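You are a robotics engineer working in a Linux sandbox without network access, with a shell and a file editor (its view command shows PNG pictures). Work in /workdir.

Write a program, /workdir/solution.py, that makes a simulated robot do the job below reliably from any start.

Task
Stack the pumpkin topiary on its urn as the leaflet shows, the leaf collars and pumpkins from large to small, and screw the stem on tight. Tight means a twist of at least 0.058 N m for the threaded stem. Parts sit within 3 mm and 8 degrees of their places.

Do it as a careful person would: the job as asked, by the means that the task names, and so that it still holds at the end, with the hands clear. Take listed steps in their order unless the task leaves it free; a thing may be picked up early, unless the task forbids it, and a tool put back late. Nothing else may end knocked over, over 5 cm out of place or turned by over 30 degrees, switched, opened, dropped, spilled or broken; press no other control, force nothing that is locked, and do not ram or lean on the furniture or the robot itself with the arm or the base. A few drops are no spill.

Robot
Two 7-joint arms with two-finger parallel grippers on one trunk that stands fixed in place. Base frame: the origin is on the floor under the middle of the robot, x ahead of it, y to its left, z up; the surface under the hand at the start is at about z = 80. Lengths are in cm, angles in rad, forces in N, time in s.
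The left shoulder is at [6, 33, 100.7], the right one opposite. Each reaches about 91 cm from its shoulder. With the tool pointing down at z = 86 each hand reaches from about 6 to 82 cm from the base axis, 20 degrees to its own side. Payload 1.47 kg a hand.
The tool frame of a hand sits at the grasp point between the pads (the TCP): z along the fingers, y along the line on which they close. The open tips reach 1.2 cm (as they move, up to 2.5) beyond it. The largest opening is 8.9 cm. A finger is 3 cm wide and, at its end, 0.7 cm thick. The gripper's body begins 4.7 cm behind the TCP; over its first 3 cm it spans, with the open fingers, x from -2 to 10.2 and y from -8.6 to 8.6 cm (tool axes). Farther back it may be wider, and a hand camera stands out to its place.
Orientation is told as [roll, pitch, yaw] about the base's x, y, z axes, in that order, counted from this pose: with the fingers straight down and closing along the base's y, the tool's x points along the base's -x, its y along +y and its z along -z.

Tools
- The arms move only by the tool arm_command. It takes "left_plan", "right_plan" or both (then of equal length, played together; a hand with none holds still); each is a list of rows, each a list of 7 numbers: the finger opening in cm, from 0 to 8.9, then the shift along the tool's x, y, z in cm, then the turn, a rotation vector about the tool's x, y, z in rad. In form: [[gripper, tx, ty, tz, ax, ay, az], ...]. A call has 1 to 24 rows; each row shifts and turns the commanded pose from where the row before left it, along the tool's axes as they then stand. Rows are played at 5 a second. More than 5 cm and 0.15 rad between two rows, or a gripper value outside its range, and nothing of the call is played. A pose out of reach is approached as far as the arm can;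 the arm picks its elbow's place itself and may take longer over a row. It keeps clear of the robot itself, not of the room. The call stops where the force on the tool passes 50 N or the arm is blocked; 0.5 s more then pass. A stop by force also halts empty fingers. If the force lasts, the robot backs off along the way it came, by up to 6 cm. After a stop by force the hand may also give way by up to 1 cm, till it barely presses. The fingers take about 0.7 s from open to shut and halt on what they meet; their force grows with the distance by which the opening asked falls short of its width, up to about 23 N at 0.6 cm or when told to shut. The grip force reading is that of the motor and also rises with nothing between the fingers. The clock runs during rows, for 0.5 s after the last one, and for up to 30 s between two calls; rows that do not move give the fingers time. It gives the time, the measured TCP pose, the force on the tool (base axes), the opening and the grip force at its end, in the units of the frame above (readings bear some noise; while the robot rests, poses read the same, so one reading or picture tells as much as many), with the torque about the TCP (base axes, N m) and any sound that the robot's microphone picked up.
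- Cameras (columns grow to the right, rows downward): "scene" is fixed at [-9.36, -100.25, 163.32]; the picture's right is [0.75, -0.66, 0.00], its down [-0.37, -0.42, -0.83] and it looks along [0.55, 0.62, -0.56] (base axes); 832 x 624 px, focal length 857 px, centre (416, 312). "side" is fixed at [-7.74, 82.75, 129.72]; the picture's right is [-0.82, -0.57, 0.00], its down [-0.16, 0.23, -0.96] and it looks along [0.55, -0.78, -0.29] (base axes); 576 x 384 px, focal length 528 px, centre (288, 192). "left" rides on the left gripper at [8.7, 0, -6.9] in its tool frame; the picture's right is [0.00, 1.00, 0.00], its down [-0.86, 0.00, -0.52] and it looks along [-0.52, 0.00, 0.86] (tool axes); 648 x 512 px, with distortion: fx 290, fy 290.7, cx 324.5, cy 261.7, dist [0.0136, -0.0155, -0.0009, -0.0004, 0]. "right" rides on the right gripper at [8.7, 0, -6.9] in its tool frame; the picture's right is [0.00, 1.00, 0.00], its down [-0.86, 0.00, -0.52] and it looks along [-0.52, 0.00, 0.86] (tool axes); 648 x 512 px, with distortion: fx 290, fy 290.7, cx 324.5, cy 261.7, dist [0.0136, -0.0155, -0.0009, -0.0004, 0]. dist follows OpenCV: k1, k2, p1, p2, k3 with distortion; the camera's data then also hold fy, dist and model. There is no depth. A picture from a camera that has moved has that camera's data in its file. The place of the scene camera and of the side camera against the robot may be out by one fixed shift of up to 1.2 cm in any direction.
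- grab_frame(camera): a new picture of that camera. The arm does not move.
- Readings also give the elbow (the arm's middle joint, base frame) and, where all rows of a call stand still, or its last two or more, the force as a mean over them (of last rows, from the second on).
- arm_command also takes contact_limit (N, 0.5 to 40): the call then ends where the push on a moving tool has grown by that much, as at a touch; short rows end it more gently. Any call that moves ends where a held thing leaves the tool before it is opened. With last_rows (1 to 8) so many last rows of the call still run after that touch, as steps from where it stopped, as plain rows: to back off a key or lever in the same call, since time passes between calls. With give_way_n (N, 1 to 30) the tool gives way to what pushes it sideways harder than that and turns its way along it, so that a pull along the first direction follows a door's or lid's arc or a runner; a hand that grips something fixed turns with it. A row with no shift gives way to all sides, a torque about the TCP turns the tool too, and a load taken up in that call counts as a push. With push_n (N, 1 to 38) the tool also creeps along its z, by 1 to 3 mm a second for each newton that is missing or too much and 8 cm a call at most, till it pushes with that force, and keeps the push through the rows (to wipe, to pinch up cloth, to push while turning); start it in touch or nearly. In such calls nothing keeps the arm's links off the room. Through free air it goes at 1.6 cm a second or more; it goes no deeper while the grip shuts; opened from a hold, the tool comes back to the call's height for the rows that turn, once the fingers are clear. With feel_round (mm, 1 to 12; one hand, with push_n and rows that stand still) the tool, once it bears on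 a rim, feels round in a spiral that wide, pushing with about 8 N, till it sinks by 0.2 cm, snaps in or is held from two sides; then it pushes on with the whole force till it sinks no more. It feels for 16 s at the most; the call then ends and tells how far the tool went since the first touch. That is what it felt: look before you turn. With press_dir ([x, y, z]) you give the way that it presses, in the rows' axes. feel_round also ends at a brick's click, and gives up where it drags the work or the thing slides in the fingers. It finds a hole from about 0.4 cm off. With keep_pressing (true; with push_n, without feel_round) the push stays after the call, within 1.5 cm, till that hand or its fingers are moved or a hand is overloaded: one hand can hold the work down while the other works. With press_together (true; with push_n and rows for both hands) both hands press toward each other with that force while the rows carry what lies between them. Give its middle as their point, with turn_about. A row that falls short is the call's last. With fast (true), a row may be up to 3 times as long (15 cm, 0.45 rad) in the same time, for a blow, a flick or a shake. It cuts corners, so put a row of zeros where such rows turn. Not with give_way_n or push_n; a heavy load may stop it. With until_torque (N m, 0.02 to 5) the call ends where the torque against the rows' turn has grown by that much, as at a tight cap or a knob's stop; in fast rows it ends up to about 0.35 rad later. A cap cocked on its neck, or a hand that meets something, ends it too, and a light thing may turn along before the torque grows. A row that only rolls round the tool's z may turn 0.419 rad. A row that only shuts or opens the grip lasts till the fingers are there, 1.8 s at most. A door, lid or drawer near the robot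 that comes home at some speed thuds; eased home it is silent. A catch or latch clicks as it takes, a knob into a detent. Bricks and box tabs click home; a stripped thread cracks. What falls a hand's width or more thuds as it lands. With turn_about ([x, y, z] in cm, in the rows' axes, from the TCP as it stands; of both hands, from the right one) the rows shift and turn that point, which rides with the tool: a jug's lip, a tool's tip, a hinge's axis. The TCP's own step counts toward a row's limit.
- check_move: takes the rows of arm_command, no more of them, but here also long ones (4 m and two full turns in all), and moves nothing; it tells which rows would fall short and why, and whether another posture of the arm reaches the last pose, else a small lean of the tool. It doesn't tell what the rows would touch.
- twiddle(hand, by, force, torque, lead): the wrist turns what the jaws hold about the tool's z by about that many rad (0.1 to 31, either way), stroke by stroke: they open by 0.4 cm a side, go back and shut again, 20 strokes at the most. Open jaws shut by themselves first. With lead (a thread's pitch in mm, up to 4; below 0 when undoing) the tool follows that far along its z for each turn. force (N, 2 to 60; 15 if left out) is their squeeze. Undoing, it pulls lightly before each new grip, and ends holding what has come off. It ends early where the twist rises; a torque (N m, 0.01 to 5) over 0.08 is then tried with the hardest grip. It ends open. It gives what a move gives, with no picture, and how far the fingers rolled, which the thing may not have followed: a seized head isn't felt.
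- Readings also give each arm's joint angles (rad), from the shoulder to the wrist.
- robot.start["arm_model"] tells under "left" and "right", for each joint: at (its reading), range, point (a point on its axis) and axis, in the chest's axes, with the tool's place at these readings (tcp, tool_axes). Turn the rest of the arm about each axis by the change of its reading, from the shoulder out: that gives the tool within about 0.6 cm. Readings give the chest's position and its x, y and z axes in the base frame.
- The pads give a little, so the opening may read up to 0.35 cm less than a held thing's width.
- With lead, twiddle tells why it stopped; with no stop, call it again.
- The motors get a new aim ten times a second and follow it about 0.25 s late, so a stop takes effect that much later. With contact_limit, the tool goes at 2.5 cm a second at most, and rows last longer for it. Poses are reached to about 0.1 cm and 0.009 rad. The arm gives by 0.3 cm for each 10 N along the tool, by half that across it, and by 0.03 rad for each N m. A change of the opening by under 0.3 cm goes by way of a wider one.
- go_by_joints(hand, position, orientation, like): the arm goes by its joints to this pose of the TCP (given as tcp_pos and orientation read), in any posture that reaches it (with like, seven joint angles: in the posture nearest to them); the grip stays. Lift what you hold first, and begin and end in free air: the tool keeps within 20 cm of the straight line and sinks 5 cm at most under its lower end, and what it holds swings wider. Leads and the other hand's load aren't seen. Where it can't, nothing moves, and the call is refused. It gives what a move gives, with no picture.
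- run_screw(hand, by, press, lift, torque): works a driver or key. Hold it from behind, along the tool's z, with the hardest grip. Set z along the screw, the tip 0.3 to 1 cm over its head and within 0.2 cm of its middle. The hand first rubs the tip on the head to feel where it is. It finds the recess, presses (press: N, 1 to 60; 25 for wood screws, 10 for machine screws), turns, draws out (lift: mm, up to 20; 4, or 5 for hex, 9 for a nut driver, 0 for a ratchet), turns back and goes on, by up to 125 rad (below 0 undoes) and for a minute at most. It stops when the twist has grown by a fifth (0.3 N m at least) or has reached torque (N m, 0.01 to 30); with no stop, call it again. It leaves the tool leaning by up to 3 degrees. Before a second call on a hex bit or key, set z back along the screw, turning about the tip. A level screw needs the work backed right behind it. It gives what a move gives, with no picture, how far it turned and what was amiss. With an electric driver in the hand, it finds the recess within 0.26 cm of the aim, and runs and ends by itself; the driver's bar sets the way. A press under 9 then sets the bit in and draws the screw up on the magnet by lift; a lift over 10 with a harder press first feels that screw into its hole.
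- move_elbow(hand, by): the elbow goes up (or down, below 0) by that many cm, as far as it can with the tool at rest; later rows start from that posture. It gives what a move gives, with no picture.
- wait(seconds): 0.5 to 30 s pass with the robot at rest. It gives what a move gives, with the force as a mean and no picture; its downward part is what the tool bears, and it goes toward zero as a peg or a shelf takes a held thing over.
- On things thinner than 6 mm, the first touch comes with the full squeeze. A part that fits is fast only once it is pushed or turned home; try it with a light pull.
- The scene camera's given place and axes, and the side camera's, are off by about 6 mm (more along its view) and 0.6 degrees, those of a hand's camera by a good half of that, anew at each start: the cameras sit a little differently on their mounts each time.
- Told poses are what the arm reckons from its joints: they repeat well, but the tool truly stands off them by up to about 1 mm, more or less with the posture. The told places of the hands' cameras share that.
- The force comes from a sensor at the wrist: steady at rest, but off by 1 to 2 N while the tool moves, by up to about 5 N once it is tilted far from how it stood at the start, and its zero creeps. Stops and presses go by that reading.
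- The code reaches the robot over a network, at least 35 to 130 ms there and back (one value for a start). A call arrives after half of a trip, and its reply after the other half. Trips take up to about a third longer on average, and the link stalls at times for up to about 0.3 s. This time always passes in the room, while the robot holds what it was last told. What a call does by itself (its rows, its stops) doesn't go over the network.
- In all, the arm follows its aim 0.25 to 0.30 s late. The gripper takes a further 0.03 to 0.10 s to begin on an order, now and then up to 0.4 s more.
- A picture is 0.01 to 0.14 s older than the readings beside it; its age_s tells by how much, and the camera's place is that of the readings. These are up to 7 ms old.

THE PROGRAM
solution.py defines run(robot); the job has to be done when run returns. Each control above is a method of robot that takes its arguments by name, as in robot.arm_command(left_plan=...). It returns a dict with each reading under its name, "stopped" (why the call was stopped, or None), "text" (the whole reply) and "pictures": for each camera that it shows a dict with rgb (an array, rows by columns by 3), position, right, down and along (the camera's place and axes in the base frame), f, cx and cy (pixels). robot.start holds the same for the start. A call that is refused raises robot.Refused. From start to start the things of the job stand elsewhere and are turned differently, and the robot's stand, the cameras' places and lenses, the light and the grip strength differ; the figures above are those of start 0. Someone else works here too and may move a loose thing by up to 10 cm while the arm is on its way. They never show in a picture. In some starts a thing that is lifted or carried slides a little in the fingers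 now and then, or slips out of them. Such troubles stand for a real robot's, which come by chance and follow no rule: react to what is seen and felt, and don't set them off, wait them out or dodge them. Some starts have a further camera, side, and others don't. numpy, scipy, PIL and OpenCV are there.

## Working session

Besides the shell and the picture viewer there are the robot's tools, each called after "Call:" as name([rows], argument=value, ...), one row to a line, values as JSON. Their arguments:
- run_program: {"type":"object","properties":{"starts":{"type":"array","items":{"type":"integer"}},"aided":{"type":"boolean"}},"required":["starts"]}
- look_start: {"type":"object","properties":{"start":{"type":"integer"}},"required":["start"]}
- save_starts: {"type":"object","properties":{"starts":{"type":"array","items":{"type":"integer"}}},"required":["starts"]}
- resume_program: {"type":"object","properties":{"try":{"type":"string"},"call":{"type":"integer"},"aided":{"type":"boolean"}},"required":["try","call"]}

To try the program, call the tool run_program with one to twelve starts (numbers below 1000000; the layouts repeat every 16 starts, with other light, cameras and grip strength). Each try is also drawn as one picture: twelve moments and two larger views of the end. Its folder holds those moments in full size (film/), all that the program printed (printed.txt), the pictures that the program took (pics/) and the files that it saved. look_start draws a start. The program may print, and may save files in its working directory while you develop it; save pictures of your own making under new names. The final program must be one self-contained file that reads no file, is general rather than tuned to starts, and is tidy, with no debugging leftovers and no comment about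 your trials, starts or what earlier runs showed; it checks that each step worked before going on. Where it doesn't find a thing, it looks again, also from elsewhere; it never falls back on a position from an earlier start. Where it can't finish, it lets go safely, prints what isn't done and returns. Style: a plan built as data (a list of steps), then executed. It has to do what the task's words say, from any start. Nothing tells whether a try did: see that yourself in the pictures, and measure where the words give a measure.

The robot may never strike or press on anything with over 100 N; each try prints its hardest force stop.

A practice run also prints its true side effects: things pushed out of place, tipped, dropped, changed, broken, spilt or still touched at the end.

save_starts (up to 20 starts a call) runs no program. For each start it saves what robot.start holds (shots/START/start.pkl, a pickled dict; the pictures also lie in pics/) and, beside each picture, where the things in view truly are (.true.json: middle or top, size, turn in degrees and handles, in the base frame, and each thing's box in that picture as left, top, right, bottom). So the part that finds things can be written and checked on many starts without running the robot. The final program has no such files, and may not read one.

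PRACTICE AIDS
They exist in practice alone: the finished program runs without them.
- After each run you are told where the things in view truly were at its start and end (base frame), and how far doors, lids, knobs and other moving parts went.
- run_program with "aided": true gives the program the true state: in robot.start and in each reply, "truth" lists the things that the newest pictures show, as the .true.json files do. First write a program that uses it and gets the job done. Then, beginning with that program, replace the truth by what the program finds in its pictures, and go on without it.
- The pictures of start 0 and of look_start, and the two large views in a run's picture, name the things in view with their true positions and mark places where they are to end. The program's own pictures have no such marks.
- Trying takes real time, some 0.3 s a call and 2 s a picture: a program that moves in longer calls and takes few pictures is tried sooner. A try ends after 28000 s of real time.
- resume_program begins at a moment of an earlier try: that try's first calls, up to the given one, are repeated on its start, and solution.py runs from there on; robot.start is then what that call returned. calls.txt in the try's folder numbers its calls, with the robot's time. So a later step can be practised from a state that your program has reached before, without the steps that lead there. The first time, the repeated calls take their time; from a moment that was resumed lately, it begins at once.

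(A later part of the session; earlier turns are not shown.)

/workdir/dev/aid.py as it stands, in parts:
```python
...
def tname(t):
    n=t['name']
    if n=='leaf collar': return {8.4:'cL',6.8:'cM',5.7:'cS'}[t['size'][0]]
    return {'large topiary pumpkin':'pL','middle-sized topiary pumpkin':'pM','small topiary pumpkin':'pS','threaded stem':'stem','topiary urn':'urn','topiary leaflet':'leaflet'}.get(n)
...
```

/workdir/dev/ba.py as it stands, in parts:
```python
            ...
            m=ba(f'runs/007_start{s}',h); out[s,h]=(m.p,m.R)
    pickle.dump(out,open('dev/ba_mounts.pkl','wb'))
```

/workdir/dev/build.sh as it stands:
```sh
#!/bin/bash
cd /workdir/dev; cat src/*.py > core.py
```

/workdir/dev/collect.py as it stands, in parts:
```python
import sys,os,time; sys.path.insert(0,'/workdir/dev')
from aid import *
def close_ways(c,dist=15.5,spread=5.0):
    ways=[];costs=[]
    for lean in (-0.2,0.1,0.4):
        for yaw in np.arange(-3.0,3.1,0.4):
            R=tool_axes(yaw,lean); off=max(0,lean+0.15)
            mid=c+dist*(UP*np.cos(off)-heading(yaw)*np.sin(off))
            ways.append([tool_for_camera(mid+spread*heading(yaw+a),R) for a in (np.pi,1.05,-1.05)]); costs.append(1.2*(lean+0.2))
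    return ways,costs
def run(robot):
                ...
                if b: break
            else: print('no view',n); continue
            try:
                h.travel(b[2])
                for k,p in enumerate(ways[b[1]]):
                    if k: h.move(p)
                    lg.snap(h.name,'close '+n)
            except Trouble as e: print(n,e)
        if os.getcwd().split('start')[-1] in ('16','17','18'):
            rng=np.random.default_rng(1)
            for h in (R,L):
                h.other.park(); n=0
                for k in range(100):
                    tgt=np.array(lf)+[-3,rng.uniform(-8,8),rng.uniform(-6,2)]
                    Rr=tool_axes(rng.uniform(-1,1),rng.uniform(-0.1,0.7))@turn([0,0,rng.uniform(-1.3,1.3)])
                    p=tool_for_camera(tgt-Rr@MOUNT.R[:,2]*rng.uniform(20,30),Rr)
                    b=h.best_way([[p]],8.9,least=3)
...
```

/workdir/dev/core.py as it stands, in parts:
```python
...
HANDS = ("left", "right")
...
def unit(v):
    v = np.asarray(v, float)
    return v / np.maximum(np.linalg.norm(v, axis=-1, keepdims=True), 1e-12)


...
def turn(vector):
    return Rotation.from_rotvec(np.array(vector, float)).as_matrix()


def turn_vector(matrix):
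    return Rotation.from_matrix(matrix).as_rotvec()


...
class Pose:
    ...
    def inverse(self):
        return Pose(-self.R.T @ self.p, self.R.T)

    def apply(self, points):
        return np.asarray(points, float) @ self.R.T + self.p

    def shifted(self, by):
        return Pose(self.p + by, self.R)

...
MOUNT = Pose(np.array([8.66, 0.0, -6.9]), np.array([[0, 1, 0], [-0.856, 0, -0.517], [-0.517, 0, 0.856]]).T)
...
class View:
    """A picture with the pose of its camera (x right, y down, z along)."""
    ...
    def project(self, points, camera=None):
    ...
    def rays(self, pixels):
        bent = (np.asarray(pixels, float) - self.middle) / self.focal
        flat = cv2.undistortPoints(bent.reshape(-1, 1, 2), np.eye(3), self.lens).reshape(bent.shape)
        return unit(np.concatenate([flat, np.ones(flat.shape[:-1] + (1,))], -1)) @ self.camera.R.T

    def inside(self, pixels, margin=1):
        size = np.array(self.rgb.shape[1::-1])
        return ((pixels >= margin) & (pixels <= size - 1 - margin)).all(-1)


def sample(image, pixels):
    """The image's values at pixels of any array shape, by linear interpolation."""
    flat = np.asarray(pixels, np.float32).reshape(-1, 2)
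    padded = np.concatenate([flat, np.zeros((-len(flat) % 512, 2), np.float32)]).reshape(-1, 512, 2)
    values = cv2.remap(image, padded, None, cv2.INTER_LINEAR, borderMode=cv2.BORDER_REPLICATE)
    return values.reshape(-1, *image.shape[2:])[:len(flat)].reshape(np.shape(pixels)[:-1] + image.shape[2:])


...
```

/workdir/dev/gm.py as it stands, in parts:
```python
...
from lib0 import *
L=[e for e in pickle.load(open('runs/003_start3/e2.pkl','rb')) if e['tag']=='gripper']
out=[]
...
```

```bash
cd /workdir; python3 - <<'E'
import pickle,collections
for s in (17,18):
    L=pickle.load(open(f'runs/007_start{s}/e.pkl','rb'))
    print(collections.Counter((e['cam'],e['tag']) for e in L if e['tag']=='calib'))
E
sed -i 's/    V=\[View(e\[.pic.\]) for e in L\]; n=len(V)/&\n    if n<7: return None/; s/m=ba(f.runs\/007_start{s}.,h); out\[s,h\]=(m.p,m.R)/m=ba(f"runs\/007_start{s}",h)\n            if m: out[s,h]=(m.p,m.R)/; /if s==16: ba/d' dev/ba.py; python3 dev/ba.py | cut -c1-200
```

```text
Counter({('right', 'calib'): 16, ('left', 'calib'): 3})
Counter({('right', 'calib'): 16, ('left', 'calib'): 3})
runs/007_start16 left 13 2101 med px 0.04 dp [-0.516  0.26   0.309] dr deg [-0.11 -0.46  0.55] intr [-0.  0.  0.  0.] sd [0.029 0.047 0.072] [0.033 0.06  0.087] pose rms [0.219 0.306 0.174 0.029 0.024
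runs/007_start16 right 16 2832 med px 0.04 dp [-0.485  0.354  0.692] dr deg [ 0.01  0.17 -0.07] intr [-0.  0.  0.  0.] sd [0.02  0.027 0.05 ] [0.024 0.034 0.043] pose rms [0.152 0.225 0.234 0.019 0.02
runs/007_start17 right 16 2936 med px 0.03 dp [-0.073  0.015  0.51 ] dr deg [-0.14 -0.31 -0.42] intr [-0.  0.  0.  0.] sd [0.02  0.027 0.055] [0.024 0.035 0.042] pose rms [0.168 0.198 0.156 0.02  0.01
runs/007_start18 right 16 2836 med px 0.04 dp [-0.083  0.121  0.694] dr deg [ 0.08  0.17 -0.3 ] intr [-0.  0.  0.  0.] sd [0.02  0.027 0.053] [0.024 0.035 0.042] pose rms [0.184 0.179 0.175 0.018 0.01
```

```bash
cd /workdir; cat > dev/fing.py <<'E'
import sys; sys.path.insert(0,'/workdir/dev')
from aid import *
np.set_printoptions(precision=3)
segs=[((182.5,321.6),(195,321.6),(465,320.3),(451.5,320.3)),((178.5,324),(160.5,354),(468.5,323.5),(486.5,352)),((152.5,362),(112,428),(494.5,360),(535,425)),
((203,329),(214,367),(444.3,328),(433,366)),((214,380),(181.5,468),(433,378),(466,466)),((162,484),(170,484),(487,482),(478,482)),((57,474.5),(15,500),(591,469.5),(633,496))]
def meanview(es):
    v=View(es[0]['pic'],MOUNT); v.rgb=np.mean([e['pic']['rgb'].astype(np.float32) for e in es],0); v.camera=MOUNT; return v
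L=[e for e in pickle.load(open('runs/003_start3/e2.pkl','rb')) if e['cam']=='right' and e['tag']!='fingers']
v3=meanview(L)
S=[]
for s in segs:
    e=[]
    for l,r in ((s[0],s[2]),(s[1],s[3])):
        a=v3.rays(np.array([l]))[0]*[1,-1,1]; b=v3.rays(np.array([r]))[0]; d=unit(a+b)
        e.append(d)
    S.append(e)
S=np.array(S)
Y=[[5.3,4.65],[5.3,5.3],[5.5,5.5],[4.445,4.445],[4.445,4.445],[5.2,4.9],[6.6,7.4]]
X=MOUNT.p+S*(np.array(Y)/S[...,1])[...,None]
for k in (0,1,2,5):
    xs={0:1.5,1:1.5,2:1.5,5:-1.5}[k]; X[k]=MOUNT.p+S[k]*((xs-MOUNT.p[0])/S[k][:,0])[:,None]
X[6]=MOUNT.p+S[6]*((1.5-MOUNT.p[0])/S[6][:,0])[:,None]
print(X.reshape(-1,6))
SIGN=np.array([1,1,1,-1,-1,-1,1.])
def pts(X):
    t=np.linspace(0,1,8)[:,None]; P=X[:,None,0]*(1-t)+X[:,None,1]*t; D=np.repeat(unit(X[:,1]-X[:,0])[:,None],8,1)
    sg=np.repeat(SIGN[:,None],8,1)
    return np.concatenate([P,P*[1,-1,1]]).reshape(-1,3),np.concatenate([D,D*[1,-1,1]]).reshape(-1,3),np.concatenate([sg,-sg]).ravel()
def geom(v,cam,X):
    P,D,sg=pts(X); uv=v.project(P,cam); t=unit(v.project(P+0.01*D,cam)-uv); return uv,np.c_[t[:,1],-t[:,0]]*sg[:,None]
uv,n=geom(v3,MOUNT,X); g=v3.rgb.mean(2); c=(sample(g,uv+3*n)-sample(g,uv-3*n)).reshape(14,8).mean(1); print(c); SIGN*=np.sign(c[:7]); print(SIGN)
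def coarse(v,X):
    g=cv2.GaussianBlur(np.log(v.rgb.mean(2)+10),(0,0),2); P=pts(X)[0]; _,n=geom(v,MOUNT,X)
    a=np.arange(-1.2,1.21,0.12); sh=np.stack(np.meshgrid(a,a,a),-1).reshape(-1,1,3); uv=v.project(P-sh,MOUNT)
    return MOUNT.shifted(sh[np.argmax((sample(g,uv+3*n)-sample(g,uv-3*n)).mean(1)),0])
def edges(v,cam,X,reach):
    uv,n=geom(v,cam,X); s=np.arange(-reach-1,reach+1.01,0.25); g=cv2.GaussianBlur(v.rgb.mean(2),(0,0),0.8)
    pr=sample(g,uv[:,None]+s[:,None]*n[:,None]); d=pr[:,8:]-pr[:,:-8]; k=np.clip(d.argmax(1),1,d.shape[1]-2); i=np.arange(len(k))
    a,b,c=d[i,k-1],d[i,k],d[i,k+1]; off=s[4:-4][k]+0.25*np.clip(0.5*(a-c)/np.minimum(a-2*b+c,-1e-6),-1,1)
    return uv+off[:,None]*n,n,v.inside(uv,4)&(b>4)
views={(3,'right'):v3}
import glob,re
for f in sorted(glob.glob('runs/00[78]_start*/e.pkl')):
    s=int(re.search(r'start(\d+)',f)[1]); L=pickle.load(open(f,'rb'))
    for h in HANDS: views[s,h]=meanview([e for e in L if e['cam']==h])
BA={k:Pose(*m) for k,m in pickle.load(open('dev/ba_mounts.pkl','rb')).items()}
cams={k:coarse(v,X) for k,v in views.items()}
for k,v in views.items():
    for reach in (6,3,2):
        q,n,ok=edges(v,cams[k],X,reach)
        f=lambda x:((v.project(pts(X)[0],cams[k]@Pose(x[:3],turn(x[3:])))-q)*n).sum(1)*ok
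        x=least_squares(f,np.zeros(6),loss='soft_l1').x; cams[k]=cams[k]@Pose(x[:3],turn(x[3:]))
K=list(views)
# move model into BA frame
T=BA[17,'right']@cams[17,'right'].inverse(); print('T',T.p,turn_vector(T.R)); X=T.apply(X); cams={k:T@c for k,c in cams.items()}
for it in range(3):
    E={k:edges(views[k],cams[k],X,2) for k in K}
    def un(x): return X+x[:42].reshape(7,2,3),{k:cams[k]@Pose(x[42+7*i:45+7*i],turn(x[45+7*i:48+7*i])) for i,k in enumerate(K)}
    def f(x):
        X2,c2=un(x); P=pts(X2)[0]; r=[x[:42]/0.3]
        for i,k in enumerate(K):
            q,n,ok=E[k]; r.append((((views[k].project(P,c2[k])-q)*n).sum(1)+x[48+7*i])*ok/0.15); r.append([x[48+7*i]/0.1])
            if k in BA: d=BA[k].inverse()@c2[k]; r+=[d.p/[.03,.03,.06],turn_vector(d.R)/0.0007]
        r.append((np.abs(X2[3:5,:,1]).ravel()-4.445)/0.03)
        return np.concatenate(r)
    o=least_squares(f,np.zeros(42+7*len(K)),loss='soft_l1',f_scale=2,max_nfev=12); X,cams=un(o.x); print('rms',np.sqrt(np.mean(o.fun**2)),o.x[48::7])
print(repr(X.reshape(-1,6).round(3)))
for k in K:
    print(k,cams[k].p-MOUNT.p,np.degrees(turn_vector(MOUNT.R.T@cams[k].R)),*(('vs BA',cams[k].p-BA[k].p,np.degrees(turn_vector(BA[k].R.T@cams[k].R))) if k in BA else ()))
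E
python3 dev/fing.py
```

```text
[[ 1.5    5.023  0.85   1.5    4.562  0.85 ]
 [ 1.5    5.095  0.708  1.5    5.101 -0.596]
 [ 1.5    5.197 -0.904  1.5    5.201 -2.899]
 [ 1.007  4.445  0.983 -1.09   4.445  0.99 ]
 [-1.524  4.445  0.729 -1.523  4.445 -2.461]
 [-1.5    4.866 -2.908 -1.5    4.611 -2.905]
 [ 1.5    5.823 -3.932  1.5    6.364 -4.476]]
[-57.27   59.439  73.735  58.43   66.907 -85.661  76.759 -91.366  86.203  86.686  90.121  96.821 -98.267  97.967]
[-1.  1.  1. -1. -1.  1.  1.]
T [ 0.134 -0.002  0.083] [-0.    -0.007 -0.001]
rms 1.1030310025965466 [ 0.015  0.034 -0.007 -0.045  0.053 -0.048  0.019]
rms 1.3187533335599093 [ 0.03   0.03  -0.006 -0.051  0.053 -0.012 -0.038]
rms 1.804196352048635 [ 0.019  0.043  0.036 -0.071  0.034 -0.039 -0.031]
array([[ 1.504,  4.963,  1.106,  1.511,  4.54 ,  1.093],
       [ 1.624,  5.122,  0.718,  1.652,  5.102, -0.432],
       [ 0.873,  5.775, -0.753,  0.852,  5.805, -2.722],
       [ 1.559,  4.446,  1.095, -0.861,  4.43 ,  1.091],
       [-1.44 ,  4.442,  0.729, -1.425,  4.446, -2.437],
       [-1.565,  4.304, -2.737, -1.28 ,  5.467, -2.854],
       [ 1.123,  6.693, -4.032,  0.819,  6.627, -3.59 ]])
(3, 'right') [ 0.163 -0.068  0.146] [-0.276  0.429  0.148]
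(16, 'left') [-0.513  0.221  0.281] [-0.12  -0.354  0.385] vs BA [ 0.004 -0.039 -0.028] [-0.013  0.103 -0.166]
(16, 'right') [-0.491  0.343  0.723] [ 0.001  0.265 -0.185] vs BA [-0.007 -0.011  0.031] [-0.013  0.099 -0.114]
(17, 'left') [-0.506  0.095  0.459] [-0.193 -0.054 -0.003]
(17, 'right') [-0.07   0.03   0.527] [-0.14  -0.362 -0.4  ] vs BA [0.003 0.015 0.016] [ 0.004 -0.053  0.016]
(18, 'left') [ 0.187 -0.301 -0.238] [ 0.428  0.029 -0.032]
(18, 'right') [-0.071  0.159  0.656] [ 0.107  0.002 -0.123] vs BA [ 0.013  0.038 -0.038] [ 0.022 -0.164  0.181]
```

```bash
cd /workdir; python3 - <<'E'
s=open('dev/fing.py').read()
a=s.index("# move model into BA frame")
s=s[:a]+'''
def model(m):
    wf,za,yb,yc,zd,yp,xe,zf,wg,z1,z2,wc=m
    return np.array([[wf,4.95,za,wf,4.6,za],[wf,yb,0.8,wf,yb,-0.35],[wc,yc,-0.9,wc,yc,-2.6],[0.9,yp,zd,-0.9,yp,zd],[xe,yp,0.7,xe,yp,-2.2],[-wf,4.85,zf,-wf,4.65,zf],[wg,5.95,z1,wg,6.35,z2]]).reshape(7,2,3)
m=np.array([1.6,1.0,5.1,5.2,1.1,4.445,-1.45,-2.8,1.6,-3.95,-4.35,1.6]); X=model(m)
T=BA[17,'right']@cams[17,'right'].inverse(); cams={k:T@c for k,c in cams.items()}; N=len(m)
for it in range(4):
    E={k:edges(views[k],cams[k],X,4 if it<2 else 2) for k in K}
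    def un(x): return m+x[:N],{k:cams[k]@Pose(x[N+7*i:N+3+7*i],turn(x[N+3+7*i:N+6+7*i])) for i,k in enumerate(K)}
    def f(x,raw=False):
        m2,c2=un(x); P=pts(model(m2))[0]; r=[x[:N]/0.3,[(m2[5]-4.445)/0.05,(m2[0]-m2[11])/0.02]]; rr=[]
        for i,k in enumerate(K):
            q,n,ok=E[k]; rr.append((((views[k].project(P,c2[k])-q)*n).sum(1)+x[N+6+7*i])*ok); r+=[rr[-1]/0.15,[x[N+6+7*i]/0.1]]
            if k in BA: d=BA[k].inverse()@c2[k]; r+=[d.p/[.03,.03,.06],turn_vector(d.R)/0.001]
        return np.array(rr) if raw else np.concatenate(r)
    o=least_squares(f,np.zeros(N+7*len(K)),loss='soft_l1',f_scale=2,max_nfev=12); raw=f(o.x,True); m,cams=un(o.x); X=model(m); print('rms',np.sqrt(np.mean(o.fun**2)),o.x[N+6::7])
print(m); np.set_printoptions(precision=2); print(raw.reshape(-1,14,8).mean(2)); print(raw.reshape(-1,14,8).mean(0)[:7]);np.set_printoptions(precision=3)
for k in K:
    print(k,cams[k].p-MOUNT.p,np.degrees(turn_vector(MOUNT.R.T@cams[k].R)),*(('vs BA',cams[k].p-BA[k].p,np.degrees(turn_vector(BA[k].R.T@cams[k].R))) if k in BA else ()))
'''
open('dev/fing.py','w').write(s)
E
python3 dev/fing.py | tail -28
```

```text
[-57.27   59.439  73.735  58.43   66.907 -85.661  76.759 -91.366  86.203  86.686  90.121  96.821 -98.267  97.967]
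[-1.  1.  1. -1. -1.  1.  1.]
rms 1.8990086412409612 [-0.005 -0.003  0.01  -0.038  0.036 -0.018  0.011]
rms 2.0198021225537675 [-0.057 -0.044 -0.039 -0.136  0.011 -0.101 -0.086]
rms 2.3756386166340135 [-0.027 -0.015 -0.023 -0.116  0.007 -0.07  -0.048]
rms 2.1874557679495132 [-0.043 -0.005 -0.042 -0.135  0.009 -0.066 -0.061]
[ 1.524  1.095  5.197  5.835  1.187  4.48  -1.524 -2.742  1.046 -3.064 -3.6    0.801]
[[-0.15  0.12  0.05  0.11  0.09  0.03  0.14 -0.12  0.1  -0.04 -0.   -0.03 -0.07 -0.02]
 [ 0.06 -0.01 -0.   -0.07  0.01 -0.01  0.02 -0.14  0.01  0.13  0.04  0.08 -0.04 -0.01]
 [ 0.12  0.04  0.05  0.06  0.04  0.04 -0.08 -0.01 -0.18  0.03  0.03 -0.15 -0.   -0.04]
 [ 0.06 -0.1  -0.02 -0.08  0.    0.04  0.08  0.09 -0.    0.03 -0.06  0.07 -0.   -0.09]
 [-0.07  0.09 -0.13  0.03  0.03 -0.04 -0.01 -0.01 -0.02 -0.02 -0.   -0.04 -0.    0.4 ]
 [ 0.15 -0.12 -0.09 -0.21  0.01  0.1   0.03  0.14 -0.01 -0.04 -0.09  0.06  0.05  0.13]
 [-0.14  0.1   0.05  0.22 -0.05 -0.01 -0.09  0.05 -0.04 -0.03 -0.01 -0.07  0.01  0.27]]
[[-0.02 -0.03 -0.03 -0.02 -0.   -0.01 -0.01  0.15]
 [ 0.03  0.07 -0.02  0.01  0.    0.04 -0.04  0.05]
 [ 0.18  0.06  0.08 -0.02 -0.06 -0.07 -0.07 -0.21]
 [-0.04  0.05 -0.02  0.02 -0.09 -0.01 -0.    0.15]
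 [ 0.12  0.01  0.02  0.03  0.1   0.02 -0.04 -0.12]
 [-0.04 -0.02 -0.02 -0.01  0.01  0.02  0.04  0.19]
 [ 0.    0.    0.    0.14 -0.32  0.16  0.33 -0.22]]
(3, 'right') [ 0.15  -0.066  0.142] [-0.166  0.412  0.154]
(16, 'left') [-0.52   0.211  0.295] [-0.105 -0.301  0.367] vs BA [-0.003 -0.049 -0.014] [ 0.002  0.156 -0.183]
(16, 'right') [-0.507  0.345  0.727] [ 0.095  0.27  -0.186] vs BA [-0.023 -0.009  0.035] [ 0.081  0.104 -0.115]
(17, 'left') [-0.526  0.085  0.454] [-0.054 -0.013 -0.037]
(17, 'right') [-0.076  0.031  0.537] [-0.104 -0.367 -0.381] vs BA [-0.003  0.016  0.027] [ 0.041 -0.058  0.034]
(18, 'left') [ 0.194 -0.298 -0.218] [ 0.377  0.001 -0.033]
(18, 'right') [-0.081  0.169  0.655] [ 0.212 -0.036 -0.114] vs BA [ 0.003  0.048 -0.039] [ 0.127 -0.201  0.191]
```

```bash
cd /workdir
cat > dev/src/50_calib.py <<'E'
# Straight outline edges of the wide open finger at +y, in the tool frame; the free side is to their right in the picture.
FINGER_EDGES = np.array([
    [[1.524, 4.60, 1.095], [1.524, 4.95, 1.095]], [[1.524, 5.197, 0.80], [1.524, 5.197, -0.35]],
    [[0.801, 5.835, -0.90], [0.801, 5.835, -2.60]], [[-0.90, 4.48, 1.187], [0.90, 4.48, 1.187]],
    [[-1.524, 4.48, -2.20], [-1.524, 4.48, 0.70]], [[-1.524, 4.85, -2.742], [-1.524, 4.65, -2.742]],
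    [[1.046, 5.95, -3.064], [1.046, 6.35, -3.60]]])


def peak_places(scores, offsets):
    """For each row of scores, the offset of its peak, refined by a parabola, and the peak's height."""
    k = np.clip(scores.argmax(1), 1, scores.shape[1] - 2)
    a, b, c = (scores[np.arange(len(k)), k + d] for d in (-1, 0, 1))
    return offsets[k] + (offsets[1] - offsets[0]) * np.clip(0.5 * (a - c) / np.minimum(a - 2 * b + c, -1e-9), -1, 1), b


def nudged(pose, step):
    return pose @ Pose(np.array(step[:3]), turn(step[3:6]))


def find_mount(views):
    """Where a hand's camera sits in the tool frame, from the outline of the open fingers. None if that isn't seen."""
    view, grey = views[0], np.mean([v.rgb.mean(2) for v in views], 0)
    edges = np.concatenate([FINGER_EDGES, FINGER_EDGES[:, ::-1] * [1, -1, 1]])
    share = np.linspace(0, 1, 8)[:, None]
    points = (edges[:, None, 0] * (1 - share) + edges[:, None, 1] * share).reshape(-1, 3)
    ahead = points + 0.01 * np.repeat(unit(edges[:, 1] - edges[:, 0]), 8, 0)
    outward = unit(view.project(ahead, MOUNT) - view.project(points, MOUNT))[:, ::-1] * [1, -1]

    steps = np.arange(-1.44, 1.45, 0.12)
    shifts = np.stack(np.meshgrid(steps, steps, steps), -1).reshape(-1, 1, 3)
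    blurred, pixels = cv2.GaussianBlur(np.log(grey + 10), (0, 0), 2), view.project(points - shifts, MOUNT)
    contrast = sample(blurred, pixels + 3 * outward) - sample(blurred, pixels - 3 * outward)
    mount = MOUNT.shifted(shifts[contrast.mean(1).argmax(), 0])

    smooth = cv2.GaussianBlur(grey, (0, 0), 0.8)
    for reach in (6, 3, 2, 2):
        offsets, pixels = np.arange(-reach - 1, reach + 1.01, 0.25), view.project(points, mount)
        profile = sample(smooth, pixels[:, None] + offsets[:, None] * outward[:, None])
        found, strength = peak_places(profile[:, 8:] - profile[:, :-8], offsets[4:-4])
        seen, targets = view.inside(pixels, 4) & (strength > 4), pixels + found[:, None] * outward

        def misses(step):
            pose = nudged(mount, step)
            off = ((view.project(points, pose) - targets) * outward).sum(1)
            return np.concatenate([(off + step[6]) * seen, [step[6]], 15 * turn_vector(MOUNT.R.T @ pose.R)])
        fit = least_squares(misses, np.zeros(7), loss="soft_l1", f_scale=0.25)
        mount = nudged(mount, fit.x)
    return mount if (seen & (np.abs(fit.fun[:len(seen)]) < 0.6)).mean() > 0.65 else None


E
dev/build.sh; cat > dev/data.py <<'E'
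import sys; sys.path.insert(0,'/workdir/dev')
from aid import *
import glob,re
def load(f):
    L=pickle.load(open(f,'rb')); T={}
    for e in L:
        if e['truth']: T.update({tname(t):t for t in e['truth'] if tname(t)})
    M={h:find_mount([View(e['pic']) for e in L if e['cam']==h and e['tag'] in('survey','start')]) for h in HANDS}
    for e in L: e['view']=View(e['pic'],M.get(e['cam']))
    return L,T,M
def files(pat='runs/00[78]_start*/e.pkl'): return sorted((int(re.search(r'start(\d+)',f)[1]),f) for f in glob.glob(pat))
E
python3 -c "
import sys; sys.path.insert(0,'dev')
from data import *
np.set_printoptions(precision=2)
for s,f in files():
    L,T,M=load(f)
    for h in HANDS: print(s,h,M[h].p-MOUNT.p,np.degrees(turn_vector(MOUNT.R.T@M[h].R)))
o=[]
for s in range(16):
  st=pickle.load(open(f'shots/{s}/start.pkl','rb'))
  for h in HANDS:
    m=find_mount([View(st['pictures'][h])])
    if m is None: print('none',s,h)
    else: o.append(np.r_[m.p-MOUNT.p,np.degrees(turn_vector(MOUNT.R.T@m.R))])
print(np.mean(o,0),np.std(o,0),np.abs(o).max(0))
"
python3 - <<'E'
s=open('/workdir/dev/collect.py').read()
s=s.replace("for lean in (-0.2,0.1,0.4):","for lean in (-0.55,-0.2,0.1,0.4):").replace("mid=c+dist*(","mid=c+(dist+2*(lean<-0.5))*(").replace("1.2*(lean+0.2)","1.2*abs(lean+0.2)").replace("in ('16','17','18')","in ()")
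open('/workdir/solution.py','w').write(s)
E
```

```text
16 left [-0.52  0.19  0.3 ] [-0.12 -0.22  0.32]
16 right [-0.52  0.33  0.72] [ 0.16  0.32 -0.21]
17 left [-0.54  0.08  0.43] [ 0.08  0.03 -0.06]
17 right [-0.09  0.03  0.51] [ 0.04 -0.38 -0.38]
18 left [ 0.17 -0.3  -0.24] [ 0.56 -0.01 -0.05]
18 right [-0.09  0.16  0.64] [ 0.3  -0.02 -0.14]
none 1 left
none 2 left
none 5 left
none 6 left
none 8 left
none 8 right
none 11 left
none 14 left
none 15 left
[-0.03 -0.05 -0.    0.32  0.01 -0.04] [0.26 0.22 0.37 0.36 0.29 0.23] [0.7  0.5  0.93 1.25 0.87 0.7 ]
```

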